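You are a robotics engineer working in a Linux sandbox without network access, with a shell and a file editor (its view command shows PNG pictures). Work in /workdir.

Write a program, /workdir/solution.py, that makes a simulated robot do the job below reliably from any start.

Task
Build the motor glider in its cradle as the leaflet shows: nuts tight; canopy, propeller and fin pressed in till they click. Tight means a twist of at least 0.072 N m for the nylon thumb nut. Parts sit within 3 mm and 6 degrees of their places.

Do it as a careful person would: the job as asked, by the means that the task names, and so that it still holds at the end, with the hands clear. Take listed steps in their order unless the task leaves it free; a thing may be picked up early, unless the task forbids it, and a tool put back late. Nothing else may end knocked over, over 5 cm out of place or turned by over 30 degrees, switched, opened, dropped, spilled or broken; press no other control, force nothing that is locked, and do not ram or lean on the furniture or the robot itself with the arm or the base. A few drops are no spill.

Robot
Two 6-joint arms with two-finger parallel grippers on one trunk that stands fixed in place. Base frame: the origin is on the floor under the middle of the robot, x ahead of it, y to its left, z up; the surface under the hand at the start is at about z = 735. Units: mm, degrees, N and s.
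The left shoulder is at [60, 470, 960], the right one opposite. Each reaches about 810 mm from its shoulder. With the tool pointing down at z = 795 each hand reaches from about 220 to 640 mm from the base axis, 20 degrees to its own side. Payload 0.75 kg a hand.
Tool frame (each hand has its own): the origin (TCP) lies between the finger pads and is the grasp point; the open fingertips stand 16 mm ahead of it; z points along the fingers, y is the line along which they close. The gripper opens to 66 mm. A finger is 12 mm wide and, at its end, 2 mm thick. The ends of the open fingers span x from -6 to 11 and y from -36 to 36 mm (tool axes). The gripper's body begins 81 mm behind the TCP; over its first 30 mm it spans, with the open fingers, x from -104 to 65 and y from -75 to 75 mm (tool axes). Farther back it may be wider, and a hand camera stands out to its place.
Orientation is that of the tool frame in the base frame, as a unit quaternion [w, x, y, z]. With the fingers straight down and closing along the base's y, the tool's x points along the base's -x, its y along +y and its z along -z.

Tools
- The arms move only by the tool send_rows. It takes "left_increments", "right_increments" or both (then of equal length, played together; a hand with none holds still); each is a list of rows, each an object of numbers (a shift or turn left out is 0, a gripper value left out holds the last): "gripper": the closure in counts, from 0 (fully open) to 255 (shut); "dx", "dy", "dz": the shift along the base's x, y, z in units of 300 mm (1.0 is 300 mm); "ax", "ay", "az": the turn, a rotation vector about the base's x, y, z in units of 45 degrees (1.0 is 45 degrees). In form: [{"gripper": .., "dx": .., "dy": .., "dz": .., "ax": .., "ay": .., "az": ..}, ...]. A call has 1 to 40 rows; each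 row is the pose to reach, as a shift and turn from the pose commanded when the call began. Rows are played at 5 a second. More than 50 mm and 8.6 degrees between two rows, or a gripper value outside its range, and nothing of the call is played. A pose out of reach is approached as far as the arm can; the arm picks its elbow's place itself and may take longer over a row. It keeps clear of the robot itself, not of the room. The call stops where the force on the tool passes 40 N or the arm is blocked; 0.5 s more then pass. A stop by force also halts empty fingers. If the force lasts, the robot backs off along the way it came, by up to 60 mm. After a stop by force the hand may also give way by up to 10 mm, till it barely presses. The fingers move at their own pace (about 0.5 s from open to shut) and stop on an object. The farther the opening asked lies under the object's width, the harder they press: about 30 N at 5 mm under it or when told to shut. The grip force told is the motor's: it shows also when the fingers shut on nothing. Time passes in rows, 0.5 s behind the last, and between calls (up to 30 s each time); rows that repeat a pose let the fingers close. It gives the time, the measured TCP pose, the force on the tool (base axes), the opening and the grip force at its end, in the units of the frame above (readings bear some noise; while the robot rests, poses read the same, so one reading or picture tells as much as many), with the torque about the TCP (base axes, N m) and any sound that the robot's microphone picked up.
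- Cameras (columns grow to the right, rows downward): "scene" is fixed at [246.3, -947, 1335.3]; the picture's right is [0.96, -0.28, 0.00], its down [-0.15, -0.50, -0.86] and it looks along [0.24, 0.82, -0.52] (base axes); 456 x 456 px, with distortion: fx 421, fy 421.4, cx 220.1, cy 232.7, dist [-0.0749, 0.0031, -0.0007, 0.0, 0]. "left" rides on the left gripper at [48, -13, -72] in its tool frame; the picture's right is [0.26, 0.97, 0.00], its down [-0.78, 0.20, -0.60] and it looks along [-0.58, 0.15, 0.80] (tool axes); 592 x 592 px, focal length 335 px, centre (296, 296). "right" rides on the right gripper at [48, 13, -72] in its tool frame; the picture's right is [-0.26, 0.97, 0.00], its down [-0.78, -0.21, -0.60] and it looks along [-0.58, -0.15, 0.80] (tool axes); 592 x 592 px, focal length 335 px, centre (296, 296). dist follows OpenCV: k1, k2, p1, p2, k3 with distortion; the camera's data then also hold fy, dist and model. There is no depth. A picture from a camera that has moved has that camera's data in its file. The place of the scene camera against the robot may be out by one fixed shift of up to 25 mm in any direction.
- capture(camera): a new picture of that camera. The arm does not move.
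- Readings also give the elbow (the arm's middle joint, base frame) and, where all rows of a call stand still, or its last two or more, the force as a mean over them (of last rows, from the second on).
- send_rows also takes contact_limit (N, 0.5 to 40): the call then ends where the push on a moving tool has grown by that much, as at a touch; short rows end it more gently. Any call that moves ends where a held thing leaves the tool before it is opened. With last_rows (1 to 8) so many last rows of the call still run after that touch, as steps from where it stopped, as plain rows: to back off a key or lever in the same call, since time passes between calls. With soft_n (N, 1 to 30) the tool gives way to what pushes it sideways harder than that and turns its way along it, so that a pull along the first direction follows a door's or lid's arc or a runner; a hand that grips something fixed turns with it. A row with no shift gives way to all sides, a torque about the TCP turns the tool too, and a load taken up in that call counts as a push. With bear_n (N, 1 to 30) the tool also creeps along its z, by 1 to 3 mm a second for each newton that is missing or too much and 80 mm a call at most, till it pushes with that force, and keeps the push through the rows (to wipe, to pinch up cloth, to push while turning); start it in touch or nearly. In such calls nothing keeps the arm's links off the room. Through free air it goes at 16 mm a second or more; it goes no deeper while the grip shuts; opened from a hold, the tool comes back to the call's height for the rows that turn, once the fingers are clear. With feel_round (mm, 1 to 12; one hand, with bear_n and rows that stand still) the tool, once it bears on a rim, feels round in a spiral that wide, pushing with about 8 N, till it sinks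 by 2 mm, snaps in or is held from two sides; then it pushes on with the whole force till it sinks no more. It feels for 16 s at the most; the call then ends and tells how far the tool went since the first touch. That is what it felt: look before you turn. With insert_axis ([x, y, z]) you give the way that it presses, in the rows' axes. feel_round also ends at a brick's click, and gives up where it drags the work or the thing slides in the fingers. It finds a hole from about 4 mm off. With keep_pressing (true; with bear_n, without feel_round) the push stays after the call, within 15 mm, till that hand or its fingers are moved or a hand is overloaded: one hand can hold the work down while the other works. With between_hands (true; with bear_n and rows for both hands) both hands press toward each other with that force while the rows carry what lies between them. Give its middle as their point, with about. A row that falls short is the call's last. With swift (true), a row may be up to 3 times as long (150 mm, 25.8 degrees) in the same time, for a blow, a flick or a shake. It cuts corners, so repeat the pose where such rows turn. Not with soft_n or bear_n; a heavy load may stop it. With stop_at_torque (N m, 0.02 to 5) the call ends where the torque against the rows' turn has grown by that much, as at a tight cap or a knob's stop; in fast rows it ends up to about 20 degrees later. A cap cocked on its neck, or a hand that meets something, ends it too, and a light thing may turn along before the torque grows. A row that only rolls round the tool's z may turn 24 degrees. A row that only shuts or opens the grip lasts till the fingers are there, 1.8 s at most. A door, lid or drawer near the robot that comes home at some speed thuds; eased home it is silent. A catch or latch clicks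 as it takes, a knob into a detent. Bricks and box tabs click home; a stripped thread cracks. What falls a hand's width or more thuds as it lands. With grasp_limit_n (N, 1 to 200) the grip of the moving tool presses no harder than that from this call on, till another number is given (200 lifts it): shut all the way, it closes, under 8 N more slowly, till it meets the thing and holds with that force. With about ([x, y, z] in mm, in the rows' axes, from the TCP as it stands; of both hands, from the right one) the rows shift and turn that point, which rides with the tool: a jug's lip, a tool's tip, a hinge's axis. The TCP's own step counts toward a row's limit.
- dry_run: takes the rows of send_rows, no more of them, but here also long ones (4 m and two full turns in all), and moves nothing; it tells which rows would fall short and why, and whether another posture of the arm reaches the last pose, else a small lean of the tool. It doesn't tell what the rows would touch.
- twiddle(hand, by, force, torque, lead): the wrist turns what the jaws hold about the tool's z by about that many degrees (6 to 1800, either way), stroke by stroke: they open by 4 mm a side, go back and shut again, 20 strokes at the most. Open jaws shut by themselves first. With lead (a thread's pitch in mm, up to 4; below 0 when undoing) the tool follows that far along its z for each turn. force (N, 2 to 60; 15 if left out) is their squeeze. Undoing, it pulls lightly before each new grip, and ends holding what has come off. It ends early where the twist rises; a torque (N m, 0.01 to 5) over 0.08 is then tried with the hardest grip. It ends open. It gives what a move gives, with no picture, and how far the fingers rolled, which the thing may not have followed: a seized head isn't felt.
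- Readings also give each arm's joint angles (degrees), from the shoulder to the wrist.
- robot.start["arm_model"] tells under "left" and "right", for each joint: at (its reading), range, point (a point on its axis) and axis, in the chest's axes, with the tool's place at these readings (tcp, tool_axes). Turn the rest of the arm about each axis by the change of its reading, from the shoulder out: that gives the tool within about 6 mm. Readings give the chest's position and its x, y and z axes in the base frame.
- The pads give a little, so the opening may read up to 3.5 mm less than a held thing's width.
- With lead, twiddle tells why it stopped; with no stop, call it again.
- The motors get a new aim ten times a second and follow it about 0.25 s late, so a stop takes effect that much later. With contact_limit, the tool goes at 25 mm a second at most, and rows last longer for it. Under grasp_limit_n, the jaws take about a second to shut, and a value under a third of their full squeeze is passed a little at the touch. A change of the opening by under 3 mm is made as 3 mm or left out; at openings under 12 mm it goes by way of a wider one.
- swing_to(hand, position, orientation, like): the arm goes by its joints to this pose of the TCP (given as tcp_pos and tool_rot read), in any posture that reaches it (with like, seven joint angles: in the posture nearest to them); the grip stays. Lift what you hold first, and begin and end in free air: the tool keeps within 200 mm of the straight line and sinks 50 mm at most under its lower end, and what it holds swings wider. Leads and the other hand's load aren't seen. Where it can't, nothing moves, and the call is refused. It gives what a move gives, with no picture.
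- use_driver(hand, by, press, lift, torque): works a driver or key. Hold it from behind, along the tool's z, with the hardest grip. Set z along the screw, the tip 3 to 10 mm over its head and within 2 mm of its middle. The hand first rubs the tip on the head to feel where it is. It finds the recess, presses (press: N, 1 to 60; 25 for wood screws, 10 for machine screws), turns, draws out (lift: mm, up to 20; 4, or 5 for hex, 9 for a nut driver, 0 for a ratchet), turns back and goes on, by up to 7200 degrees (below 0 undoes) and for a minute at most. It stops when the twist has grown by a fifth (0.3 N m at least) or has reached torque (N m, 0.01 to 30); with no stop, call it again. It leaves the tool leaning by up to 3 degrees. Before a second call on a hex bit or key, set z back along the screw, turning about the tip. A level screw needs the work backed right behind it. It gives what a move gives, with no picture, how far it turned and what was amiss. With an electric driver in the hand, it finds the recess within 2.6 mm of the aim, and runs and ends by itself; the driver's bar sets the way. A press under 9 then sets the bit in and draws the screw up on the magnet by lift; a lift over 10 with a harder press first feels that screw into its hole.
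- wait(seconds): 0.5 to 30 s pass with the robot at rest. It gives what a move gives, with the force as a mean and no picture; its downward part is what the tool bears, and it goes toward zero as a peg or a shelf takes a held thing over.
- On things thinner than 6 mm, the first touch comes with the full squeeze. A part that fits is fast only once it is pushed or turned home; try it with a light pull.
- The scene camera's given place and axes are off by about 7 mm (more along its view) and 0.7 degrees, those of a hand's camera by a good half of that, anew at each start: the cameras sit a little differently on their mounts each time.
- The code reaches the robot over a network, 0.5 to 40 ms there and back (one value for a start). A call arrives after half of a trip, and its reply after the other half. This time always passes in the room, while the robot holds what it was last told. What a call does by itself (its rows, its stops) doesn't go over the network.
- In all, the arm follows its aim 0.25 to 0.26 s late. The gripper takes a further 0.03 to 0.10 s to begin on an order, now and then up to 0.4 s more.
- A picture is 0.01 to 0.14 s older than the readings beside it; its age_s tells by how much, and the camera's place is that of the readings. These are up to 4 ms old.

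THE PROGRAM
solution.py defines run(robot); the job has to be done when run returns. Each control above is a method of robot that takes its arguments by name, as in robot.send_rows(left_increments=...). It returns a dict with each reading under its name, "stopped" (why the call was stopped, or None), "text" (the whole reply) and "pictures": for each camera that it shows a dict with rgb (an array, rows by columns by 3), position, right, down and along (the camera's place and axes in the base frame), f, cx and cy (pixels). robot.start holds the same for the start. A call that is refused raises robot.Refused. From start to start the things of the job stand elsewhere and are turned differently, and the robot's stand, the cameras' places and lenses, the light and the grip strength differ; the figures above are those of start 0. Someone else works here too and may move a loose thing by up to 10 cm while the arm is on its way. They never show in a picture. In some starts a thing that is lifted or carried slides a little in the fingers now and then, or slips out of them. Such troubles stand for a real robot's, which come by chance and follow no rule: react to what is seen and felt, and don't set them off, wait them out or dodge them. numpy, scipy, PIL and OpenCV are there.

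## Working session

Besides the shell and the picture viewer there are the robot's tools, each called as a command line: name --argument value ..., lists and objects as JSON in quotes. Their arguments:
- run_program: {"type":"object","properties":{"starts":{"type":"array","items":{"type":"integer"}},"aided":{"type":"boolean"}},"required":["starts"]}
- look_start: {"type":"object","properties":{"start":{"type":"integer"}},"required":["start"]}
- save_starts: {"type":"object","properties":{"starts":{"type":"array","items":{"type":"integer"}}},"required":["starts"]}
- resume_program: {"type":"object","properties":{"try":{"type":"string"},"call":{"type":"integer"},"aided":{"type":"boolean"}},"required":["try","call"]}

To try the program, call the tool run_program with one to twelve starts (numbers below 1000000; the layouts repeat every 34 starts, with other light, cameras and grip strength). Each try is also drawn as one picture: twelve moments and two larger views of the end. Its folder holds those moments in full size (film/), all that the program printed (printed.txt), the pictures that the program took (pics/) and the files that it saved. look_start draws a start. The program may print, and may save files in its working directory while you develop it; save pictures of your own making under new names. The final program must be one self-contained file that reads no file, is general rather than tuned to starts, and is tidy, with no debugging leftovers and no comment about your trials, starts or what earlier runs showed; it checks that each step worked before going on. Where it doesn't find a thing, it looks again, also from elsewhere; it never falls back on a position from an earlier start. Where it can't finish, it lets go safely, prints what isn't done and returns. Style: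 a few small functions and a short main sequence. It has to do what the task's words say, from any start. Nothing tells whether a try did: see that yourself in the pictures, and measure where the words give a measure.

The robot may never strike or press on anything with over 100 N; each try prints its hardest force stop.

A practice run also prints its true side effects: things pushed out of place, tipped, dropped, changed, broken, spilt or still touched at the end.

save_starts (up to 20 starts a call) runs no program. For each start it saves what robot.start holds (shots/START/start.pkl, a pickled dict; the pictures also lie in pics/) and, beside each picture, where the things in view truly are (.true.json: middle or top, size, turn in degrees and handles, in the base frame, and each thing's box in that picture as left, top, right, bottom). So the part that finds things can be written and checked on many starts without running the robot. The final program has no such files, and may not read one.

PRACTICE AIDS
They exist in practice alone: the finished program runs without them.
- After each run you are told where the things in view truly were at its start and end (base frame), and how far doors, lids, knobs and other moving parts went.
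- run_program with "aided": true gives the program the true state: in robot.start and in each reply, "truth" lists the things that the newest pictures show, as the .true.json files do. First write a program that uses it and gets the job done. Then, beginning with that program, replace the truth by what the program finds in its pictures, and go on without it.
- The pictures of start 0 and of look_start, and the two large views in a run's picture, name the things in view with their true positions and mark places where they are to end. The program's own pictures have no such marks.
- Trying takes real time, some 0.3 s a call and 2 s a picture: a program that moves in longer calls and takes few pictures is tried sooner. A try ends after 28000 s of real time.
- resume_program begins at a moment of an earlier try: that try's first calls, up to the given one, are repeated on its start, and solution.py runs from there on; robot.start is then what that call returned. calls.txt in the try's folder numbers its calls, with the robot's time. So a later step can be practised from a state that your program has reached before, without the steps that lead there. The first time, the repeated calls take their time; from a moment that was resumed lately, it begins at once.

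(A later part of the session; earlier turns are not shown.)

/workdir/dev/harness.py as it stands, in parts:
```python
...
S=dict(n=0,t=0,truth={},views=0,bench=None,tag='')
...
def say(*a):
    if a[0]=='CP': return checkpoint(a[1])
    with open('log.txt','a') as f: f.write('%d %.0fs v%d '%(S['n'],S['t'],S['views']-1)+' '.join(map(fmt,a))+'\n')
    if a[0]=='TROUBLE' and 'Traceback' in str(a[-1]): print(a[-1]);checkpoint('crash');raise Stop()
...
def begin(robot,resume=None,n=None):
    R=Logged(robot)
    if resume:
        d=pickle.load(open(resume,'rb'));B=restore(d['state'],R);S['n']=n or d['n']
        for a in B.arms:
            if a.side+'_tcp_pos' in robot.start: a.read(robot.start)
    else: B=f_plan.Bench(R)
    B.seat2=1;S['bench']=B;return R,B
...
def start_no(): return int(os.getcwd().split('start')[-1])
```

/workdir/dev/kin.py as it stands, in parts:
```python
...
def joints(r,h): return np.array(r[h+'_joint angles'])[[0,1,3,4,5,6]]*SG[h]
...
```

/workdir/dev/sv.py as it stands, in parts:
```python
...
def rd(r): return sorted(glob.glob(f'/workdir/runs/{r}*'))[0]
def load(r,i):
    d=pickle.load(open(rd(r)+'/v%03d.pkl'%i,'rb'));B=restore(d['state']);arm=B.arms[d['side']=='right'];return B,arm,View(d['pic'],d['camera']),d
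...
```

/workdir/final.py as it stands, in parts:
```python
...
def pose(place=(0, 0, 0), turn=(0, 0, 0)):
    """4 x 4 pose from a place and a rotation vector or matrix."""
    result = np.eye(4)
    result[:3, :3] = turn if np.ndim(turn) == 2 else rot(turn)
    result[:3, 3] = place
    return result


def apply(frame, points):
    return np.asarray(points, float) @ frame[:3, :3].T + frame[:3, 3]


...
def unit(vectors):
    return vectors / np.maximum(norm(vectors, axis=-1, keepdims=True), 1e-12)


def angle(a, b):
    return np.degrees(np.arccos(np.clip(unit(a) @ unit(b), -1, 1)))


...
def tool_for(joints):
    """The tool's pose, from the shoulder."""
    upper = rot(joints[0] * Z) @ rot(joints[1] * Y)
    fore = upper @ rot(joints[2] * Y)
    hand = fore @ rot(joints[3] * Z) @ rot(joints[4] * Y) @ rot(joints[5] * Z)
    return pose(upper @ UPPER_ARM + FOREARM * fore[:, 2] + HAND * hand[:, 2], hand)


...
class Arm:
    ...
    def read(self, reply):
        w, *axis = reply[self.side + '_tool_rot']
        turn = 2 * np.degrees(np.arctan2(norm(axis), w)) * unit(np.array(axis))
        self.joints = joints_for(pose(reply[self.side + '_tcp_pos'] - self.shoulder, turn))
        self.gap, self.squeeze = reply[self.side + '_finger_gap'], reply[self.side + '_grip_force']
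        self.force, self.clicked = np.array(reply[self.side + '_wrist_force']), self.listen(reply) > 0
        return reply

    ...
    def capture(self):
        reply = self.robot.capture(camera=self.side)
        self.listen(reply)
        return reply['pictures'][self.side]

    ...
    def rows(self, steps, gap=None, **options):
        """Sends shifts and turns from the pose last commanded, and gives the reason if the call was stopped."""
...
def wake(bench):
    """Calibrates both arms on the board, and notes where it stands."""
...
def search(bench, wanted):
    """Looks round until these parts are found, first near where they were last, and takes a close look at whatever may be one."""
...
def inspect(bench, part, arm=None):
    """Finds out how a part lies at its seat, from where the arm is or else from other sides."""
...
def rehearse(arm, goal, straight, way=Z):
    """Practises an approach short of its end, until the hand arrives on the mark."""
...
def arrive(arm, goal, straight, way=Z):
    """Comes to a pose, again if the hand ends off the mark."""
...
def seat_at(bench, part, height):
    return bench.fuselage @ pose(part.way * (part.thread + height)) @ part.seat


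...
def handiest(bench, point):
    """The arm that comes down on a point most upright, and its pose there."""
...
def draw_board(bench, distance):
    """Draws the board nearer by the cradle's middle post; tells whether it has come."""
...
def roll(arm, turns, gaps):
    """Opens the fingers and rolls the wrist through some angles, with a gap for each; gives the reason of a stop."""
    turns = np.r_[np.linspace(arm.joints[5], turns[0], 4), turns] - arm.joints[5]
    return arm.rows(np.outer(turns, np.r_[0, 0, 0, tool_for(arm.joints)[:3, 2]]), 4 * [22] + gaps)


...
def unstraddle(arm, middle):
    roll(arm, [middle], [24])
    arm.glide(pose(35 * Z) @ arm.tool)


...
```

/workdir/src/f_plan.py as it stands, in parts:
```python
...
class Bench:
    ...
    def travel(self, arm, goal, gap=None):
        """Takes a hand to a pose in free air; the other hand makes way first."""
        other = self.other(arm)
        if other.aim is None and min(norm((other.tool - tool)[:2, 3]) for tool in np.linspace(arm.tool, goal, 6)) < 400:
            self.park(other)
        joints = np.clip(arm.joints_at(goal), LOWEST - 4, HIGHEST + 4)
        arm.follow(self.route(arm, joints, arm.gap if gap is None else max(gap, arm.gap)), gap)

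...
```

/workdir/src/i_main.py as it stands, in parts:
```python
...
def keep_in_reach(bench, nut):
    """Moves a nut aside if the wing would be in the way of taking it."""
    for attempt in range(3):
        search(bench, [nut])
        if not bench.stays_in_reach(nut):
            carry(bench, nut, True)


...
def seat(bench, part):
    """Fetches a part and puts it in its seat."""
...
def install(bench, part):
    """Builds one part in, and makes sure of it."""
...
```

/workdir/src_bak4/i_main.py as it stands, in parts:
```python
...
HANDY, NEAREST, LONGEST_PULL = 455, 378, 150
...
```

run_program --starts '[0,1,2,3,34,35]' --aided true

```text
start 0: the program ran to its end; ended at 520 s after 231 calls; force stops 0; side effects: none; picture: runs/049_start0/film.png
truly, at the start (base frame, mm): slim battery middle [461.0, 189.0, 757.0], turned 68.0 degrees; glider receiver middle [589.0, 348.0, 757.0], turned 80.0 degrees; tail servo middle [394.0, -507.0, 760.0], turned 123.0 degrees; tail servo middle [346.0, -396.0, 760.0], turned 98.0 degrees; glider wing middle [340.0, -70.0, 769.0], turned 0.0 degrees; glider tailplane middle [475.0, -354.0, 759.0], turned -90.0 degrees; glider canopy middle [532.0, -7.0, 759.0], turned -123.0 degrees; nylon thumb nut middle [519.0, -125.0, 753.0], turned 34.0 degrees; nylon thumb nut middle [557.0, -115.0, 753.0], turned -164.0 degrees; glider fin middle [555.0, -458.0, 789.0], turned -90.0 degrees; glider propeller middle [457.0, 311.0, 768.0], turned -180.0 degrees; glider fuselage middle [470.0, -74.0, 815.0], turned -90.0 degrees; blue project board middle [455.0, -70.0, 771.0], turned -90.0 degrees
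truly, at the end (base frame, mm): slim battery middle [461.0, 189.0, 757.0], turned 68.0 degrees; glider receiver middle [589.0, 348.0, 757.0], turned 80.0 degrees; tail servo middle [394.0, -507.0, 760.0], turned 123.0 degrees; tail servo middle [346.0, -396.0, 760.0], turned 98.0 degrees; glider wing middle [471.0, -20.0, 837.0], turned -89.0 degrees; glider tailplane middle [475.0, -354.0, 759.0], turned -90.0 degrees; glider canopy middle [532.0, -7.0, 759.0], turned -123.0 degrees; nylon thumb nut middle [519.0, -125.0, 753.0], turned 34.0 degrees; nylon thumb nut middle [471.0, 1.0, 843.0], turned 101.0 degrees; glider fin middle [555.0, -458.0, 789.0], turned -90.0 degrees; glider propeller middle [456.0, 311.0, 768.0], turned -180.0 degrees; glider fuselage middle [471.0, -53.0, 815.0], turned -90.0 degrees; blue project board middle [455.0, -70.0, 771.0], turned -90.0 degrees; carbon arm middle [199.0, 634.0, 952.0], turned 3.0 degrees; drone prop middle [596.0, 659.0, 953.0], turned -7.0 degrees; racing drone middle [408.0, 731.0, 963.0], turned -2.0 degrees

start 1: the program ran to its end; ended at 608 s after 267 calls; force stops 0; side effects: gl nut1 is still touched; picture: runs/049_start1/film.png
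truly, at the start (base frame, mm): slim battery middle [521.0, 176.0, 757.0], turned 65.0 degrees; glider receiver middle [714.0, 311.0, 745.0], turned 149.0 degrees; tail servo middle [319.0, -157.0, 760.0], turned 113.0 degrees; tail servo middle [471.0, -497.0, 760.0], turned 147.0 degrees; glider wing middle [390.0, -70.0, 769.0], turned 0.0 degrees; glider tailplane middle [525.0, -354.0, 759.0], turned -90.0 degrees; glider canopy middle [615.0, 215.0, 759.0], turned -90.0 degrees; glider fin middle [605.0, -458.0, 789.0], turned -90.0 degrees; glider propeller middle [507.0, 311.0, 768.0], turned -180.0 degrees; glider fuselage middle [520.0, -74.0, 815.0], turned -90.0 degrees; blue project board middle [505.0, -70.0, 771.0], turned -90.0 degrees
truly, at the end (base frame, mm): slim battery middle [447.0, 180.0, 757.0], turned 66.0 degrees; glider receiver middle [714.0, 311.0, 745.0], turned 149.0 degrees; tail servo middle [250.0, -155.0, 760.0], turned 114.0 degrees; tail servo middle [408.0, -502.0, 760.0], turned 147.0 degrees; glider wing middle [445.0, -23.0, 837.0], turned -89.0 degrees; glider tailplane middle [458.0, -350.0, 759.0], turned -89.0 degrees; glider canopy middle [541.0, 220.0, 759.0], turned -90.0 degrees; nylon thumb nut middle [504.0, -82.0, 753.0], turned -127.0 degrees; nylon thumb nut middle [445.0, -2.0, 843.0], turned 33.0 degrees; glider fin middle [532.0, -452.0, 789.0], turned -89.0 degrees; glider propeller middle [427.0, 314.0, 768.0], turned -179.0 degrees; glider fuselage middle [446.0, -55.0, 815.0], turned -89.0 degrees; blue project board middle [431.0, -66.0, 771.0], turned -89.0 degrees; carbon arm middle [249.0, 634.0, 952.0], turned 3.0 degrees; racing drone middle [458.0, 731.0, 963.0], turned -2.0 degrees; drone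 prop middle [646.0, 659.0, 953.0], turned -7.0 degrees

start 2: the program ran to its end; ended at 570 s after 245 calls; force stops 0; side effects: none; picture: runs/049_start2/film.png
truly, at the start (base frame, mm): slim battery middle [465.0, 162.0, 757.0], turned -52.0 degrees; glider receiver middle [597.0, 331.0, 757.0], turned -3.0 degrees; tail servo middle [318.0, -300.0, 760.0], turned 7.0 degrees; tail servo middle [492.0, -206.0, 760.0], turned 156.0 degrees; glider wing middle [390.0, -70.0, 769.0], turned 0.0 degrees; glider tailplane middle [525.0, -354.0, 759.0], turned -90.0 degrees; glider canopy middle [571.0, 193.0, 759.0], turned 167.0 degrees; nylon thumb nut middle [553.0, 369.0, 753.0], turned 5.0 degrees; nylon thumb nut middle [576.0, -409.0, 753.0], turned 80.0 degrees; glider fin middle [605.0, -458.0, 789.0], turned -90.0 degrees; glider propeller middle [507.0, 311.0, 768.0], turned -180.0 degrees; glider fuselage middle [520.0, -74.0, 815.0], turned -90.0 degrees; blue project board middle [505.0, -70.0, 771.0], turned -90.0 degrees
truly, at the end (base frame, mm): slim battery middle [391.0, 165.0, 757.0], turned -52.0 degrees; glider receiver middle [521.0, 335.0, 757.0], turned -2.0 degrees; tail servo middle [250.0, -299.0, 760.0], turned 8.0 degrees; tail servo middle [423.0, -203.0, 760.0], turned 157.0 degrees; glider wing middle [444.0, -23.0, 837.0], turned -89.0 degrees; glider tailplane middle [457.0, -351.0, 759.0], turned -89.0 degrees; glider canopy middle [497.0, 196.0, 759.0], turned 167.0 degrees; nylon thumb nut middle [477.0, 373.0, 753.0], turned 5.0 degrees; nylon thumb nut middle [444.0, -2.0, 843.0], turned 79.0 degrees; glider fin middle [529.0, -453.0, 789.0], turned -89.0 degrees; glider propeller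 middle [426.0, 313.0, 768.0], turned -179.0 degrees; glider fuselage middle [445.0, -55.0, 815.0], turned -89.0 degrees; blue project board middle [429.0, -67.0, 771.0], turned -89.0 degrees; carbon arm middle [249.0, 634.0, 952.0], turned 3.0 degrees; racing drone middle [458.0, 731.0, 963.0], turned -2.0 degrees; drone prop middle [646.0, 659.0, 953.0], turned -7.0 degrees

start 3: the program ran to its end; ended at 433 s after 167 calls; force stops 0; side effects: none; picture: runs/049_start3/film.png
truly, at the start (base frame, mm): slim battery middle [534.0, 296.0, 757.0], turned -26.0 degrees; glider receiver middle [701.0, 365.0, 757.0], turned 109.0 degrees; tail servo middle [535.0, -372.0, 760.0], turned -40.0 degrees; tail servo middle [522.0, -201.0, 760.0], turned 33.0 degrees; glider wing middle [440.0, -20.0, 769.0], turned 0.0 degrees; glider tailplane middle [575.0, -304.0, 759.0], turned -90.0 degrees; glider canopy middle [594.0, 207.0, 759.0], turned -170.0 degrees; nylon thumb nut middle [636.0, 384.0, 753.0], turned 153.0 degrees; nylon thumb nut middle [639.0, -74.0, 753.0], turned -139.0 degrees; glider fin middle [655.0, -408.0, 789.0], turned -90.0 degrees; glider propeller middle [557.0, 361.0, 768.0], turned -180.0 degrees; glider fuselage middle [570.0, -24.0, 815.0], turned -90.0 degrees; blue project board middle [555.0, -20.0, 771.0], turned -90.0 degrees
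truly, at the end (base frame, mm): slim battery middle [384.0, 295.0, 757.0], turned -24.0 degrees; tail servo middle [412.0, -372.0, 760.0], turned -37.0 degrees; tail servo middle [392.0, -202.0, 760.0], turned 35.0 degrees; glider wing middle [430.0, 10.0, 837.0], turned -89.0 degrees; glider tailplane middle [449.0, -303.0, 759.0], turned -88.0 degrees; glider canopy middle [447.0, 209.0, 759.0], turned -167.0 degrees; nylon thumb nut middle [429.0, 30.0, 842.0], turned -57.0 degrees; glider fin middle [532.0, -403.0, 789.0], turned -88.0 degrees; glider propeller middle [402.0, 360.0, 768.0], turned -178.0 degrees; glider fuselage middle [431.0, -23.0, 815.0], turned -88.0 degrees; blue project board middle [416.0, -20.0, 771.0], turned -88.0 degrees

start 34: the program ran to its end; ended at 457 s after 219 calls; force stops 0; side effects: none; picture: runs/049_start34/film.png
truly, at the start (base frame, mm): slim battery middle [461.0, 189.0, 757.0], turned 68.0 degrees; glider receiver middle [589.0, 348.0, 757.0], turned 80.0 degrees; tail servo middle [394.0, -507.0, 760.0], turned 123.0 degrees; tail servo middle [346.0, -396.0, 760.0], turned 98.0 degrees; glider wing middle [340.0, -70.0, 769.0], turned 0.0 degrees; glider tailplane middle [475.0, -354.0, 759.0], turned -90.0 degrees; glider canopy middle [532.0, -7.0, 759.0], turned -123.0 degrees; nylon thumb nut middle [519.0, -125.0, 753.0], turned 34.0 degrees; nylon thumb nut middle [557.0, -115.0, 753.0], turned -164.0 degrees; glider fin middle [555.0, -458.0, 789.0], turned -90.0 degrees; glider propeller middle [457.0, 311.0, 768.0], turned -180.0 degrees; glider fuselage middle [470.0, -74.0, 815.0], turned -90.0 degrees; blue project board middle [455.0, -70.0, 771.0], turned -90.0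 degrees
truly, at the end (base frame, mm): slim battery middle [461.0, 189.0, 757.0], turned 68.0 degrees; glider receiver middle [589.0, 348.0, 757.0], turned 80.0 degrees; tail servo middle [394.0, -507.0, 760.0], turned 123.0 degrees; tail servo middle [346.0, -396.0, 760.0], turned 98.0 degrees; glider wing middle [470.0, -34.0, 837.0], turned -90.0 degrees; glider tailplane middle [475.0, -354.0, 759.0], turned -90.0 degrees; glider canopy middle [532.0, -7.0, 759.0], turned -123.0 degrees; nylon thumb nut middle [519.0, -125.0, 753.0], turned 34.0 degrees; nylon thumb nut middle [470.0, -12.0, 842.0], turned -22.0 degrees; glider fin middle [555.0, -458.0, 789.0], turned -90.0 degrees; glider propeller middle [457.0, 311.0, 768.0], turned -180.0 degrees; glider fuselage middle [470.0, -66.0, 815.0], turned -90.0 degrees; blue project board middle [455.0, -70.0, 771.0], turned -90.0 degrees; carbon arm middle [199.0, 634.0, 952.0], turned 3.0 degrees; racing drone middle [408.0, 731.0, 963.0], turned -2.0 degrees; drone prop middle [710.0, 664.0, 953.0], turned 1.0 degrees

start 35: the program ran to its end; ended at 156 s after 69 calls; force stops 1, the hardest at 42 N; side effects: none; picture: runs/049_start35/film.png
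truly, at the start (base frame, mm): slim battery middle [521.0, 176.0, 757.0], turned 65.0 degrees; glider receiver middle [714.0, 311.0, 745.0], turned 149.0 degrees; tail servo middle [319.0, -157.0, 760.0], turned 113.0 degrees; tail servo middle [471.0, -497.0, 760.0], turned 147.0 degrees; glider wing middle [390.0, -70.0, 769.0], turned 0.0 degrees; glider tailplane middle [525.0, -354.0, 759.0], turned -90.0 degrees; glider canopy middle [615.0, 215.0, 759.0], turned -90.0 degrees; glider fin middle [605.0, -458.0, 789.0], turned -90.0 degrees; glider propeller middle [507.0, 311.0, 768.0], turned -180.0 degrees; glider fuselage middle [520.0, -74.0, 815.0], turned -90.0 degrees; blue project board middle [505.0, -70.0, 771.0], turned -90.0 degrees
truly, at the end (base frame, mm): slim battery middle [449.0, 179.0, 757.0], turned 66.0 degrees; glider receiver middle [714.0, 311.0, 745.0], turned 149.0 degrees; tail servo middle [251.0, -156.0, 760.0], turned 114.0 degrees; glider wing middle [458.0, -39.0, 838.0], turned -89.0 degrees; glider tailplane middle [460.0, -351.0, 759.0], turned -89.0 degrees; glider canopy middle [542.0, 218.0, 759.0], turned -89.0 degrees; nylon thumb nut middle [505.0, -83.0, 753.0], turned -127.0 degrees; glider fin middle [538.0, -453.0, 789.0], turned -89.0 degrees; glider propeller middle [428.0, 312.0, 768.0], turned -179.0 degrees; glider fuselage middle [452.0, -71.0, 817.0], turned -89.0 degrees; blue project board middle [432.0, -68.0, 771.0], turned -89.0 degrees; carbon arm middle [249.0, 634.0, 952.0], turned 3.0 degrees; racing drone middle [458.0, 731.0, 963.0], turned -2.0 degrees; glider leaflet middle [955.0, -32.0, 868.0], turned -91.0 degrees
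```

```bash
cd /workdir; for s in 0 1 2 3 34 35; do echo "== $s"; grep -E "PAR|LIGHT|BACK|FIRM|STOPPED|!!" runs/049_start$s/log.txt | cut -d' ' -f4- | cut -c1-120; done
```

```text
== 0
PAR 0.50 9 9.74
LIGHT 259.00 259.00 (-48.0, 847.0, -4) 0.067 14.90 8.10 [-3. -0.6 13.6]
LIGHT 230.00 489.00 (82.0, 846.0, -4) 0.075 14.90 8.90 [-0.8 -0.5 13.2]
LIGHT 224.00 713.00 (-142.0, 845.0, -4) 0.048 14.90 8.60 [-1.6 -0.5 12.7]
LIGHT 223.00 936.00 (-5.0, 844.0, -4) 0.079 14.90 8.30 [-1. -0.1 12.1]
!! stopped in row 23 (right hand): the held thing left the tool; the commanded pose is now the measured one {}
LIGHT 109.00 1045.00 (-114.0, 844.0, -1) -0.003 13.90 1.00 [-3.4 -0.5 14. ]
LIGHT 336.00 1381.00 (-90.0, 845.0, 3) -0.003 13.90 0.00 [-1.3 5.3 16.5]
LIGHT 30.00 1411.00 (-120.0, 844.0, 15) 0.052 13.20 0.40 [-0.1 5.5 11.6]
LIGHT -9.00 1402.00 (-111.0, 844.0, 15) 0.045 13.20 0.00 [-1.3 4.9 10. ]
LIGHT 13.00 1415.00 (-124.0, 843.0, 15) 0.003 13.20 0.10 [-0.9 5.7 9.8]
LIGHT 16.00 1431.00 (-140.0, 844.0, 14) 0.011 13.20 0.10 [-1.4 5.8 10.5]
LIGHT 22.00 1453.00 (-162.0, 844.0, 15) -0.006 13.20 0.10 [ 0.8 6.4 11.4]
LIGHT 14.00 1467.00 (-176.0, 844.0, 15) 0.001 12.90 0.00 [ 0.1 4.6 10.3]
LIGHT -13.00 1454.00 (-163.0, 844.0, 14) 0.039 13.90 0.00 [-1. 5.1 11.2]
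LIGHT 3.00 1457.00 (-166.0, 844.0, 15) 0.058 13.20 0.10 [ 0.5 7. 10.9]
LIGHT 27.00 1484.00 (167.0, 844.0, 15) 0.014 13.90 0.60 [ 0.9 6.7 11.3]
LIGHT 74.00 1558.00 (93.0, 844.0, 15) 0.028 12.90 0.00 [-1.4 4.6 11.1]
LIGHT 32.00 1590.00 (61.0, 844.0, 15) -0.003 13.90 0.10 [-0.2 5.2 11.5]
BACK 130.00 (-169.0, 844.0, 14)
FIRM 24.00 (167.0, 844.0, 12) -0.017 0.042 0.069 14.90 29.70 
FIRM 20.00 (147.0, 844.0, 10) -0.019 0.059 0.074 13.90 29.30 
FIRM 23.00 (124.0, 844.0, 10) -0.002 0.056 0.042 14.90 30.80 
FIRM 22.00 (102.0, 844.0, 9) -0.028 0.000 0.069 13.90 30.70 
FIRM 22.00 (80.0, 844.0, 9) 0.000 0.048 0.054 14.90 30.60 
FIRM 22.00 (58.0, 844.0, 8) -0.029 0.060 0.054 13.90 30.00 
FIRM 24.00 (34.0, 844.0, 7) -0.004 0.080 0.089 14.90 29.90 
FIRM 22.00 (12.0, 844.0, 7) 0.036 0.048 0.018 13.90 30.30 
FIRM 23.00 (-11.0, 844.0, 7) -0.036 0.070 0.077 14.90 29.80 
FIRM 20.00 (-31.0, 844.0, 6) 0.012 0.024 0.024 13.90 29.80 
FIRM 23.00 (-54.0, 844.0, 6) -0.001 0.092 0.063 14.90 29.70 
FIRM 22.00 (-76.0, 843.0, 5) -0.030 0.057 -0.001 13.90 30.20 
FIRM 23.00 (-99.0, 843.0, 5) -0.025 0.060 0.033 14.90 30.00 
FIRM 23.00 (-122.0, 843.0, 7) 0.041 0.120 0.089 14.90 30.20 
FIRM 22.00 (-144.0, 843.0, 6) -0.059 0.051 0.031 14.90 30.20 
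FIRM 23.00 (-167.0, 843.0, 5) -0.010 0.103 0.074 13.90 30.00 
FIRM 27.00 (166.0, 843.0, 6) -0.044 0.065 0.049 14.50 29.90 
FIRM 22.00 (144.0, 843.0, 5) -0.012 0.032 0.050 13.90 30.20 
FIRM 18.00 (126.0, 843.0, 7) -0.039 0.025 0.039 13.50 22.70 
FIRM 15.00 (111.0, 843.0, 7) -0.032 0.024 0.056 12.50 17.20 
!! stopped in row 2 (right hand): the held thing left the tool; the commanded pose is now the measured one {}
FIRM 10.00 (101.0, 843.0, 17) -0.032 0.018 -0.062 10.20 0.10 stopped in row 2 (right hand):
FIRM 0.00 (101.0, 843.0, 17) -0.002 0.070 0.064 10.20 0.10 
== 1
PAR 1.50 9 5.83
LIGHT 0.00 0.00 (83.0, 883.0, -5) 0.076 14.60 5.30 [ 0.7 -0.3 18. ]
LIGHT 0.00 0.00 (83.0, 883.0, -5) 0.050 14.60 5.80 [ 2.2 0.3 15.5]
LIGHT 0.00 0.00 (83.0, 883.0, -4) -0.003 14.60 6.20 [ 1.9 -1.1 15.8]
LIGHT 0.00 0.00 (83.0, 883.0, -2) 0.054 13.90 1.30 [-1.3 -1.9 11.2]
LIGHT 0.00 0.00 (83.0, 883.0, -3) 0.066 14.60 5.60 [ 1. -2. 14.7]
!! stopped in row 16 (right hand): the held thing left the tool; the commanded pose is now the measured one {}
LIGHT 0.00 0.00 (83.0, 883.0, -3) -0.085 12.90 24.50 [-2.2 -1. 13.5]
!! stopped in row 5 (right hand): the held thing left the tool; the commanded pose is now the measured one {}
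LIGHT 177.00 177.00 (-94.0, 844.0, 2) -0.030 12.20 1.00 [ 0.1 -4.6 17.9]
LIGHT 1.00 178.00 (-95.0, 844.0, 8) 0.024 13.60 0.10 [-1.7 2.4 19.7]
LIGHT 6.00 184.00 (-101.0, 844.0, 18) 0.030 13.30 0.00 [-2.8 1.4 10.4]
LIGHT 19.00 203.00 (-120.0, 844.0, 18) 0.011 13.30 0.00 [-1.9 2.8 10.5]
LIGHT 13.00 216.00 (-133.0, 844.0, 17) 0.040 13.30 0.10 [-1.3 2.8 10.3]
LIGHT 35.00 251.00 (-168.0, 844.0, 18) 0.021 13.30 0.00 [-3. 2. 10.6]
LIGHT -10.00 241.00 (-158.0, 844.0, 17) 0.036 13.30 0.00 [-1.5 2.2 10.7]
LIGHT 24.00 265.00 (178.0, 844.0, 18) 0.009 13.30 0.10 [-1.7 2. 10.4]
LIGHT 32.00 297.00 (146.0, 844.0, 18) 0.059 13.30 0.10 [-2.5 1.4 10. ]
LIGHT 6.00 303.00 (140.0, 843.0, 17) 0.028 13.30 0.20 [-0.7 2.6 10.7]
LIGHT 21.00 324.00 (119.0, 844.0, 18) 0.001 13.30 0.10 [-2.6 2.7 10.6]
LIGHT -3.00 321.00 (122.0, 843.0, 18) 0.037 13.30 0.00 [-1.5 2.6 10.6]
BACK 8.00 (130.0, 843.0, 17)
FIRM 23.00 (107.0, 843.0, 15) -0.023 0.056 0.031 13.90 15.00 
FIRM 24.00 (83.0, 843.0, 14) -0.004 0.019 0.079 15.00 22.80 
FIRM 22.00 (61.0, 843.0, 13) -0.013 0.034 0.008 14.30 16.00 
FIRM 23.00 (38.0, 843.0, 12) -0.009 0.024 0.056 15.00 23.30 
FIRM 22.00 (16.0, 843.0, 11) -0.012 0.033 0.038 14.30 16.10 
FIRM 22.00 (-6.0, 843.0, 11) 0.010 0.047 0.053 15.00 19.00 
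FIRM 23.00 (-29.0, 843.0, 10) -0.023 0.038 0.056 14.30 16.00 
FIRM 22.00 (-51.0, 843.0, 10) -0.016 0.061 0.034 15.00 18.80 
FIRM 22.00 (-73.0, 843.0, 9) -0.068 0.070 0.040 14.30 16.00 
FIRM 23.00 (-96.0, 843.0, 8) -0.035 0.028 0.030 15.00 23.10 
FIRM -1.00 (-95.0, 843.0, 9) 0.000 0.001 -0.008 14.30 15.10 
FIRM 23.00 (-118.0, 843.0, 8) -0.031 0.036 0.045 14.30 15.30 
FIRM 23.00 (-141.0, 843.0, 8) -0.059 0.033 0.061 15.00 23.40 
FIRM 23.00 (-164.0, 843.0, 7) -0.036 0.059 0.048 14.30 16.10 
FIRM 13.00 (-177.0, 843.0, 8) -0.043 0.037 0.092 15.00 27.10 
FIRM 28.00 (155.0, 843.0, 7) -0.022 0.028 0.028 14.30 16.00 
FIRM 22.00 (133.0, 843.0, 7) -0.020 0.020 0.060 15.00 27.20 
FIRM 24.00 (109.0, 843.0, 7) -0.009 0.058 0.059 14.30 15.50 
FIRM 21.00 (88.0, 843.0, 6) -0.088 0.041 0.060 15.00 27.00 
FIRM 24.00 (64.0, 843.0, 6) -0.040 -0.002 0.021 15.00 17.80 
FIRM 17.00 (47.0, 843.0, 10) -0.038 0.039 0.020 13.60 14.60 
!! stopped in row 4 (right hand): the held thing left the tool; the commanded pose is now the measured one {}
FIRM 14.00 (33.0, 843.0, 11) -0.001 0.031 0.029 10.20 0.00 stopped in row 4 (right hand):
== 2
PAR 3 9 8.35
LIGHT 230.00 230.00 (-52.0, 846.0, -4) 0.066 14.60 8.30 [ 1.7 0.5 12.9]
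LIGHT 265.00 495.00 (43.0, 846.0, -4) 0.055 14.40 9.30 [ 1.5 0.3 12.2]
!! stopped in row 23 (right hand): the held thing left the tool; the commanded pose is now the measured one {}
LIGHT 120.00 615.00 (-77.0, 846.0, -1) 0.030 12.70 30.60 [-1.1 -1.5 12.8]
LIGHT 243.00 858.00 (40.0, 847.0, -5) 0.066 14.60 9.60 [-0.8 -0.9 16.2]
!! stopped in row 15 (right hand): the held thing left the tool; the commanded pose is now the measured one {}
LIGHT 44.00 902.00 (-4.0, 844.0, 3) 0.044 13.20 0.20 [-0.8 -1.8 14.3]
LIGHT 26.00 928.00 (-30.0, 845.0, 10) -0.003 13.20 0.00 [ 0.3 2. 17. ]
LIGHT 4.00 932.00 (-34.0, 844.0, 20) 0.012 13.20 0.10 [ 0.1 -0.3 11.9]
LIGHT 14.00 946.00 (-48.0, 844.0, 19) 0.021 13.20 0.30 [ 0.7 2.1 10.6]
LIGHT 37.00 983.00 (-85.0, 844.0, 19) 0.029 13.20 0.00 [ 0.6 0.9 10.2]
LIGHT 30.00 1013.00 (-115.0, 844.0, 18) 0.039 13.20 0.00 [-0.3 1.9 10.7]
LIGHT 14.00 1027.00 (-129.0, 844.0, 19) 0.009 13.20 0.00 [ 1.2 2.5 10.6]
LIGHT 51.00 1078.00 (-180.0, 844.0, 20) 0.034 13.20 0.30 [ 1. 1.4 11. ]
LIGHT 11.00 1089.00 (169.0, 844.0, 19) -0.004 13.20 0.10 [-0.1 1.5 10.8]
LIGHT 21.00 1110.00 (148.0, 844.0, 19) 0.010 13.20 0.00 [ 1.1 2.5 11. ]
LIGHT 1.00 1111.00 (147.0, 844.0, 19) 0.010 13.20 0.80 [ 0.4 1. 10.4]
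LIGHT 6.00 1117.00 (141.0, 844.0, 19) 0.024 13.20 0.30 [ 0.8 1.7 10.4]
LIGHT 40.00 1157.00 (101.0, 844.0, 19) 0.010 13.20 0.10 [ 0.1 2.1 10.7]
LIGHT 0.00 1157.00 (101.0, 844.0, 19) 0.039 13.20 0.10 [ 0.5 1.8 10.7]
BACK 75.00 (176.0, 844.0, 18)
FIRM 24.00 (152.0, 844.0, 19) -0.037 0.025 0.028 13.90 33.00 
FIRM 23.00 (129.0, 844.0, 18) 0.009 0.006 0.016 14.90 33.10 
FIRM 22.00 (107.0, 844.0, 18) -0.034 0.023 0.033 13.90 27.80 
FIRM 24.00 (83.0, 844.0, 18) -0.027 0.027 0.038 14.90 33.30 
FIRM 22.00 (61.0, 844.0, 16) -0.018 0.003 0.032 13.90 32.50 
FIRM 23.00 (38.0, 844.0, 16) 0.002 0.034 0.053 14.90 32.50 
FIRM 22.00 (16.0, 844.0, 16) -0.019 0.037 0.028 13.90 32.70 
FIRM 23.00 (-7.0, 844.0, 15) -0.047 0.057 0.021 14.90 32.90 
FIRM 22.00 (-29.0, 844.0, 13) -0.025 0.044 0.070 13.90 32.00 
FIRM 23.00 (-52.0, 844.0, 13) -0.009 0.060 0.007 14.90 32.50 
FIRM 22.00 (-74.0, 844.0, 12) 0.003 0.052 0.051 13.90 32.90 
FIRM 23.00 (-97.0, 843.0, 12) -0.008 0.028 0.030 14.90 32.90 
FIRM 22.00 (-119.0, 843.0, 13) -0.035 0.038 0.063 13.90 31.80 
FIRM 22.00 (-141.0, 843.0, 14) -0.010 0.058 0.036 14.90 32.90 
FIRM 23.00 (-164.0, 843.0, 14) 0.014 0.095 0.085 13.90 32.00 
FIRM 12.00 (-176.0, 843.0, 14) -0.035 0.019 0.032 14.90 33.60 
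FIRM 24.00 (160.0, 843.0, 12) -0.021 0.050 0.038 14.40 33.70 
FIRM 22.00 (138.0, 843.0, 13) -0.056 0.033 -0.010 14.90 20.20 
FIRM 21.00 (117.0, 843.0, 15) -0.023 0.032 0.051 14.40 32.90 
FIRM 19.00 (98.0, 843.0, 9) -0.039 0.036 0.009 14.60 20.30 
FIRM 22.00 (76.0, 843.0, 9) -0.006 0.046 0.087 14.90 20.20 
FIRM -3.00 (79.0, 843.0, 12) -0.024 -0.043 -0.036 14.20 33.00 
== 3
PAR 0.50 10.50 0.18
LIGHT 275.00 275.00 (-80.0, 846.0, -3) 0.051 14.20 3.00 [-4.2 -0.1 10.2]
!! stopped in row 32 (left hand): the held thing left the tool; the commanded pose is now the measured one {}
LIGHT 206.00 481.00 (74.0, 845.0, -3) -0.051 13.60 32.70 [-3.5 -2.1 12.3]
LIGHT 194.00 675.00 (-120.0, 846.0, -3) 0.042 13.60 2.20 [-6.3 -6. 14.7]
LIGHT 211.00 886.00 (29.0, 845.0, -3) 0.019 13.30 1.40 [-6.3 -4.3 11.2]
LIGHT 210.00 1096.00 (179.0, 845.0, -3) 0.032 13.90 0.10 [-6.2 -7.4 13.4]
LIGHT 191.00 1287.00 (-12.0, 844.0, -3) 0.042 13.30 0.50 [-7.8 -7.1 13. ]
LIGHT 232.00 1519.00 (116.0, 844.0, -3) 0.040 13.30 0.30 [-7.6 -6.8 12.7]
LIGHT 216.00 1735.00 (-100.0, 843.0, -3) 0.043 13.90 0.70 [-7.3 -7.7 12.3]
LIGHT 198.00 1933.00 (62.0, 843.0, -3) 0.033 13.30 0.10 [-6.3 -3.8 12.1]
!! stopped in row 16 (left hand): the held thing left the tool; the commanded pose is now the measured one {}
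LIGHT 83.00 2016.00 (-21.0, 843.0, -3) -0.083 11.90 28.20 [-4.5 -3.4 14.6]
LIGHT 122.00 2138.00 (-143.0, 843.0, -3) 0.052 13.90 0.40 [-8.1 -8.5 13.3]
LIGHT 118.00 2256.00 (99.0, 842.0, -3) 0.093 13.90 0.00 [-8.3 -8.6 13.7]
LIGHT 99.00 2355.00 (0.0, 842.0, -3) 0.042 13.60 0.20 [-8.8 -8. 13.3]
LIGHT 98.00 2453.00 (-98.0, 842.0, -3) 0.082 13.60 0.00 [-9.7 -6.4 13.5]
LIGHT -1.00 2452.00 (-97.0, 842.0, -3) 0.111 13.30 0.00 [-9.2 -6.9 14.1]
BACK 71.00 (-26.0, 842.0, 0)
FIRM 2.00 (-28.0, 842.0, -3) -0.031 0.171 0.019 14.20 20.50 
FIRM 21.00 (-49.0, 842.0, -3) 0.009 0.081 0.050 12.50 9.50 
!! stopped in row 1 (left hand): the held thing left the tool; the commanded pose is now the measured one {}
FIRM 8.00 (-57.0, 842.0, -3) -0.001 0.028 0.020 11.00 3.90 
!! stopped in row 4 (left hand): the held thing left the tool; the commanded pose is now the measured one {}
FIRM 0.00 (-57.0, 842.0, -3) -0.060 0.039 -0.011 11.60 2.10 stopped in row 4 (left hand): 
FIRM 0.00 (-57.0, 842.0, -3) -0.019 0.099 0.059 10.70 0.30 
FIRM 0.00 (-57.0, 842.0, -3) -0.041 0.021 0.011 10.70 0.10 
FIRM 0.00 (-57.0, 842.0, -3) -0.020 0.040 0.061 10.70 0.10 
FIRM 0.00 (-57.0, 842.0, -3) -0.011 0.051 0.050 10.70 0.50 
== 34
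PAR 1.50 0 9.34
LIGHT 259.00 259.00 (-49.0, 846.0, -4) 0.042 15.00 8.50 [-1. -0.1 14. ]
LIGHT 222.00 481.00 (89.0, 845.0, -3) 0.051 15.00 7.50 [-0.4 -0.7 13. ]
LIGHT 229.00 710.00 (-140.0, 845.0, -4) 0.051 15.20 6.50 [ 0.6 -0.3 13.5]
LIGHT 221.00 931.00 (-1.0, 845.0, -4) 0.040 15.20 8.00 [ 1.3 -0. 14.9]
LIGHT 229.00 1160.00 (130.0, 844.0, -4) 0.055 15.20 7.20 [ 1.3 0.3 13.2]
LIGHT 225.00 1385.00 (-95.0, 844.0, -4) 0.045 15.20 7.70 [ 0.1 -0. 13.7]
LIGHT 224.00 1609.00 (41.0, 843.0, -4) 0.076 15.20 7.60 [ 1.1 0.2 13.3]
LIGHT 226.00 1835.00 (175.0, 843.0, -4) 0.068 15.20 6.70 [ 0.1 0. 14. ]
LIGHT 225.00 2060.00 (-50.0, 842.0, -4) 0.055 15.20 7.50 [ 0.5 0. 12.9]
!! stopped in row 32 (right hand): the held thing left the tool; the commanded pose is now the measured one {}
LIGHT 87.00 2147.00 (-137.0, 842.0, 10) 0.019 13.10 0.20 [-0.4 5.4 13.9]
LIGHT -10.00 2137.00 (-127.0, 842.0, 12) 0.010 13.10 0.00 [ 2.8 8.7 12. ]
BACK 75.00 (-52.0, 842.0, 13)
FIRM 24.00 (-76.0, 842.0, 12) -0.003 0.059 0.053 14.00 27.80 
FIRM 23.00 (-99.0, 842.0, 11) -0.044 0.067 0.044 15.00 28.30 
FIRM 23.00 (-122.0, 842.0, 10) -0.037 0.036 0.030 14.00 27.80 
FIRM 23.00 (-145.0, 842.0, 10) -0.044 0.063 0.064 15.00 28.20 
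FIRM 23.00 (-168.0, 842.0, 9) -0.057 0.088 0.092 14.00 27.80 
FIRM 22.00 (170.0, 842.0, 8) -0.045 0.078 0.068 14.70 27.90 
FIRM 16.00 (154.0, 842.0, 8) -0.014 0.220 0.087 14.30 28.20 
FIRM 7.00 (147.0, 842.0, 8) -0.001 0.129 0.121 14.00 27.90 
FIRM 23.00 (124.0, 842.0, 8) -0.062 0.065 0.075 15.00 28.10 
FIRM 17.00 (107.0, 842.0, 8) -0.032 0.298 0.206 14.30 28.20 
FIRM 9.00 (98.0, 842.0, 8) -0.040 0.067 0.028 14.00 28.20 
FIRM 6.00 (92.0, 842.0, 9) -0.021 0.042 0.054 14.50 28.20 
FIRM 15.00 (77.0, 842.0, 9) 0.013 0.086 0.061 15.00 28.80 
FIRM 16.00 (61.0, 842.0, 8) -0.036 0.090 0.044 14.00 27.80 
FIRM 4.00 (57.0, 842.0, 8) 0.006 0.310 0.257 14.30 27.80 
FIRM 3.00 (54.0, 842.0, 8) -0.070 0.021 0.017 14.00 27.40 
FIRM 8.00 (46.0, 842.0, 6) -0.041 0.074 0.024 14.50 28.20 
FIRM 10.00 (36.0, 841.0, 6) -0.050 0.025 0.034 14.00 27.80 
FIRM 13.00 (23.0, 842.0, 7) 0.041 0.045 0.061 14.50 28.10 
FIRM 10.00 (13.0, 842.0, 5) -0.005 0.062 0.094 13.80 28.10 
FIRM 11.00 (2.0, 842.0, 6) -0.063 0.196 0.032 13.80 27.90 
FIRM 24.00 (-22.0, 842.0, 4) -0.028 0.006 0.090 14.50 28.20 
== 35
!! stopped in row 27 (right hand): the force on the tool passed its limit at 42 N (the readings are from after the stop)
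STOPPED stopped in row 27 (right hand): the force on the tool passed its limit at 42 N (the readings are from after the 
```

```bash
cd /workdir; grep -l twiddle runs/*/calls.txt; grep -l twiddle dev/*.py; for f in $(grep -l twiddle runs/*/calls.txt); do d=$(dirname $f); echo $d; grep twiddle $f | head -8 | cut -c1-200; grep -i -E "twiddle|rolled|TW" $d/log.txt | head -12 | cut -c1-330; done; echo; tail -12 runs/049_start35/log.txt | cut -c1-200
```

```text
runs/031_start12/calls.txt
runs/031_start12
65 117.6 s twiddle
67 146.5 s twiddle
69 148.6 s twiddle
65 118s v-1 !!  {'fingers rolled': 90.0, 'strokes': 2}
66 118s v0 tw [(array([16., 50., 99.]), 2.0, 0, array([ 93., 105.]))] 25.40 [ 1.7 -0.7 0.2] [ 0. 0. -0.02] [ -3.65 -1.29 -4.67 31.58 -31.69 -78.52] [-38.62 54.73 45.14 -5.99 53.26 99.93]
67 146s v0 !! the grip shut on nothing {'fingers rolled': 50.0, 'strokes': 1}
68 146s v1 tw [(array([ 4., 50., 100.]), -51.0, 13, array([ 92., 109.]))] 28.50 [ 1.2 -1.5 -0.5] [ 0.09 -0.03 0.1 ] [ -5.87 2.41 -7.74 -11.83 14.91 34.69] [-38.7 54.79 45.22 -5.18 54.6 -30.54]
69 149s v1 !! the jaws are shut, and hold nothing {'fingers rolled': 0.0, 'strokes': 0}
70 149s v2 tw [(array([ 4., 52., 101.]), -52.0, 13, array([ 92., 109.]))] 28.00 [-0.8 1.5 0.1] [ 0.14 -0.04 0.01] [ -5.92 4.02 -6.94 -11.2 14.82 34.93] [-38.74 54.81 44.88 -4.61 55.33 -30.96]

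63 136s v22 glider [(140, 142)] [ 0.2 -0.2 0.3 -0. -0.1 0.2]
63 136s v22 seated wing (118, 144) (117, 145) [ 0.3 -0.6 0.2 0.1 -0.4 0.2]
63 136s v22 CHECKPOINT done8 63
63 136s v22 PLAN nut right 68 True 35.00 34.95 [15.2 49.8 89.3]
65 142s v22 look r new [ 0.4 -0.3 0.2 -0. 0.1 0. ] res [ 0. -0. -0. 0. 0. -0.]
65 142s v23 measure nut [(29, 34), (31, 34)] [ 0.1 0.2 -0. 0. 0. -15.9]
66 146s v23 rehearsed [-2.2 2.8 2.3 -0.7 -0.1 -0.2]
67 150s v23 rehearsed [ 0.6 -0.9 -0.8 -0.2 0.2 -0.1]
68 150s v23 look r new [ 0.2 0.1 0.1 0.1 0. -0.1] res [ 0. 0. -0. 0. 0. -0.]
68 150s v24 measure nut [(31, 32), (32, 32)] [ -0.1 -0.3 -0. 0. 0. -15.7]
69 156s v24 !! stopped in row 27 (right hand): the force on the tool passed its limit at 42 N (the readings are from after the stop); the commanded pose is now the measured one {}
69 156s v24 STOPPED stopped in row 27 (right hand): the force on the tool passed its limit at 42 N (the readings are from after the stop); the commanded pose is now the measured one
```

```bash
cd /workdir/dev; cat > tn2.py <<'E'
from sv import *
import sys
for s in sys.argv[2:]:
    r=sys.argv[1]+'_start'+s;L=open(rd(r)+'/log.txt').read().split('\n')
    v0=[int(l.split()[2][1:]) for l in L if 'CHECKPOINT on9' in l][0];vn=int(L[-2].split()[2][1:]);last=None;o=''
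    for i in range(v0,vn+1):
        B,arm,v,d=load(r,i);T=d['truth'];b=T['blue project board'][0];f=[l[0] for k,l in T.items() if 'fusel' in k][0]
        N=sorted([t for t in T['nylon thumb nut'] if 838<t['centre'][2]<850],key=lambda t:-t['centre'][1])
        cur='%s y%d'%('/'.join('%d@%d'%(t['yaw'],t['centre'][2]-842) for t in N),f['centre'][1]-b['centre'][1]+4)
        if cur!=last: o+=' ['+cur+'] '
        last=cur
        for l in L:
            if ' v%d '%i in l:
                if ' twist' in l: o+='S' if 'torque' in l else 't'
                if 'strokes' in l: o+='.'
                if '!!' in l and 'left the tool' in l: o+='L'
                if 'CHECKPOINT done' in l: o+=' DONE\n     '
    print(s,o)
E
python tn2.py 048 190 191 194 195 196 198 204
```

```text
190  [-68@4 y0] ....L. [31@2 y4] t.t.t.S [167@0 y3] t [145@0 y2] S [145@0 y3] t [105@0 y1] S [67@0 y0] S [68@0 y0]  DONE
      [68@0/131@6 y0]  [68@0/131@4 y0] ....L. [68@0/29@2 y3] t.t.t.t.S [68@0/-52@0 y1] S DONE
      [68@0/-52@0 y2] 
191  [171@4 y0] .........L. [-110@1 y0]  [-110@0 y0]  [ y-1]  [ y1]  [ y5]  [ y2]  [ y3]  [-125@7 y2]  [-124@0 y2] t.tL.t.S [-124@0 y1] S [-120@0 y1]  DONE
      [-120@0/-172@5 y0]  [-120@0/-172@4 y0] ........t.S [-119@0/-3@0 y2] t [-119@0/-37@0 y2] St [-120@0/-78@0 y0] S [-120@0/-78@0 y1] S [-119@0/-77@0 y1]  DONE
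      [-119@0/-77@0 y2] 
194  [-162@4 y1] ......t.t.t.S [-61@0 y2] S [-59@0 y1]  DONE
      [-59@0/-19@7 y1]  [-59@0/-19@4 y1] t.t.t.t.t.t. [-58@0/36@1 y0] t.tL. [-58@0/-152@0 y4] S [-58@0/-152@0 y3] S [-58@0/-178@0 y1]  DONE
      [-58@0/-178@0 y0] 
195  [74@4 y1] t.t.t.t.t.t. [74@1 y0] t.tL. [-29@0 y-1] St [-68@0 y-1] t.S [-156@0 y0] t [170@0 y-1] SS DONE
      [170@0/-27@4 y-1] .......t.t.S [170@0/129@0 y-1] S [170@0/129@0 y0]  DONE
      [170@0/129@0 y-1] 
196  [-131@4 y6] ..L. [-28@3 y1] .t.t.t.t.t.S [8@0 y1] S DONE
      [8@0/-176@5 y1]  [8@0/-176@4 y1] .......t.tL. [8@0/122@0 y2] t. [8@0/49@0 y22] S [8@0/45@0 y21] t [8@0/2@0 y22] S [8@0/2@0 y23] t [8@0/-41@0 y21] SS [9@0/-44@0 y24]  DONE
      [9@0/-44@0 y23] 
198  [127@4 y0] .........S [-59@0 y0] S [-58@0 y0]  DONE
      [-58@0/40@7 y0]  [-58@0/40@4 y0] .L. [-59@0/85@4 y4] .....L. [-58@0/166@1 y12] .t.S [-58@0/-10@0 y6] t [-58@0/-38@0 y2] S [-58@0/-38@0 y4] t [-58@0/-77@0 y2] S [-58@0/-79@0 y1] t [-58@0/-122@0 y0] Lt. [-57@0/-123@0 y18] L. [-57@0/-136@0 y23] S [-57@0/-136@0 y24]  [ y19]  [ y21]  [-135@7 y21]  [ y21]  [-57@0/-136@0 y21] S [-56@0/-136@0 y19] t [-88@0/-136@0 y17] S [-92@0/-136@0 y16] S [-91@0/-136@0 y15]  DONE
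      [-92@-1/-136@-1 y15]  [ y15]  [ y17]  [ y16]  [ y17]  [ y15]  [ y16]  [ y17]  [ y16]  [ y-32]  [ y17]  [ y16]  [ y14]  [ y12]  [ y-394]  [ y-395]  [ y-394]  [ y-395]  [ y-393]  [ y-392] 
204  [-152@4 y0] .......t.t.S [-76@0 y1] S [-88@0 y1]  DONE
      [-88@0/124@6 y0]  [-88@0/124@4 y0] ....... [-87@0/20@0 y5] t.S [-87@0/37@0 y4] S [-88@0/19@0 y3]  DONE
     
```

```bash
cd /workdir/dev; cat > x16.py <<'E'
from harness import *
import i_main
from i_main import *
def state_of(arm):
    r=arm.robot.capture(camera=arm.side);T=S['truth'];b=T['blue project board'][0]['centre']
    n=min([t for t in r['truth'] if 'nut' in t['name']] or T['nylon thumb nut'],key=lambda t:abs(t['centre'][2]-844));f=[l[0] for k,l in T.items() if 'fusel' in k][0]
    return n['yaw'],n['centre'][2],round(f['centre'][1]-b[1]+4)
def axis(arm): return np.r_[0,0,0,tool_for(arm.joints)[:3,2]]
def run(robot):
    R,B=begin(robot);S['limit']=620;k=[0,34,68,6,40,74,3,37].index(start_no())
    off,mode=[(3,'own'),(1,'tw8'),(2,'tw15'),(3,'own'),(1,'tw15'),(2,'own'),(3.5,'own'),(1,'tw8')][k]
    try:
        wake(B);draw_board(B,HANDY);nut=B.parts[9];search(B,[nut]);keep_in_reach(B,nut)
        install(B,B.parts[8]);seat(B,nut);say('CP','on')
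        arm,tool=handiest(B,seat_at(B,nut,5)[:3,3]);z=tool[:3,2];x=unit(np.cross(Y,z));t=pose((0,0,0),np.c_[x,np.cross(z,x),z])
        tool=pose(apply(tool,PINCH)-t[:3,:3]@(off,0,PINCH[2]),t[:3,:3]);tool=inv(B.fuselage)@tool
        def down():
            B.travel(arm,pose(30*Z)@B.fuselage@tool,24);inspect(B,nut,arm);rehearse(arm,pose(14*Z)@B.fuselage@tool,12);arrive(arm,B.fuselage@tool,14)
        def where(): return apply(inv(arm.tool),seat_at(B,nut,0)[:3,3])
        down();middle=arm.joints[5];stroke=np.linspace(-34,34,4);y0=state_of(arm)[0];say('PAR',off,mode,angle(arm.tool[:3,2],-Z),middle,where());tot=0
        if mode!='own':
            roll(arm,[middle-22],[22])
            for i in range(14):
                r=arm.read(R.twiddle(hand=arm.side,by=330 if i<6 else 200,force=int(mode[2:]),torque=0.1,lead=0.7));s=state_of(arm);d=(y0-s[0]+20)%360-20;y0=s[0];tot+=d
                say('TW',d,tot,s,arm.gap,'%.0f'%(arm.joints[5]-middle),where(),r['text'].split('chest axes')[-1].split(']]')[-1].replace('\n',' | '))
                if r['stopped'] and i>5: say('CP','stop%d'%i)
                if abs(s[2])>3 or norm(where()[:2])>4: unstraddle(arm,middle);down();say('AGAIN');roll(arm,[middle-22],[22])
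                elif abs(arm.joints[5]-middle+22)>10: roll(arm,[middle-22],[22])
            return
        for batch in range(14):
            st=roll(arm, middle + np.tile(np.r_[-stroke, stroke], 5)[4:], (5 * (4 * [22] + 4 * [13]))[4:])
            s=state_of(arm);d=(y0-s[0]+20)%360-20;y0=s[0];tot+=d
            say('LIGHT',d,tot,s,arm.gap,arm.squeeze,where())
            if st: unstraddle(arm,middle);down();say('AGAIN')
            if tot>1900: break
        say('CP','near');level=0;levels=[.06,.09,.12,.16,.2,.26]
        for i in range(60):
            roll(arm,3*[middle-18],3*[0])
            st=arm.rows(np.outer(np.arange(6,37,6),axis(arm)),0,stop_at_torque=levels[level]);m=-arm.moment@axis(arm)[3:];g,q,a=arm.gap,arm.squeeze,arm.joints[5]-middle+18
            arm.rows(np.zeros((1,6)),22);s=state_of(arm);d=(y0-s[0]+180)%360-180;y0=s[0];tot+=d
            say('FIRM',levels[level],'STOP' if 'torque' in st else st[:50] or 'pass','%.0f'%a,d,tot,s,'%.3f'%m,g,q)
            level=level+1 if 'torque' in st else max(level-1,0)
            if level==6: break
    except (Stop,Trouble) as e: say('STOPPED',e)
E
```

```text
(no output)
```

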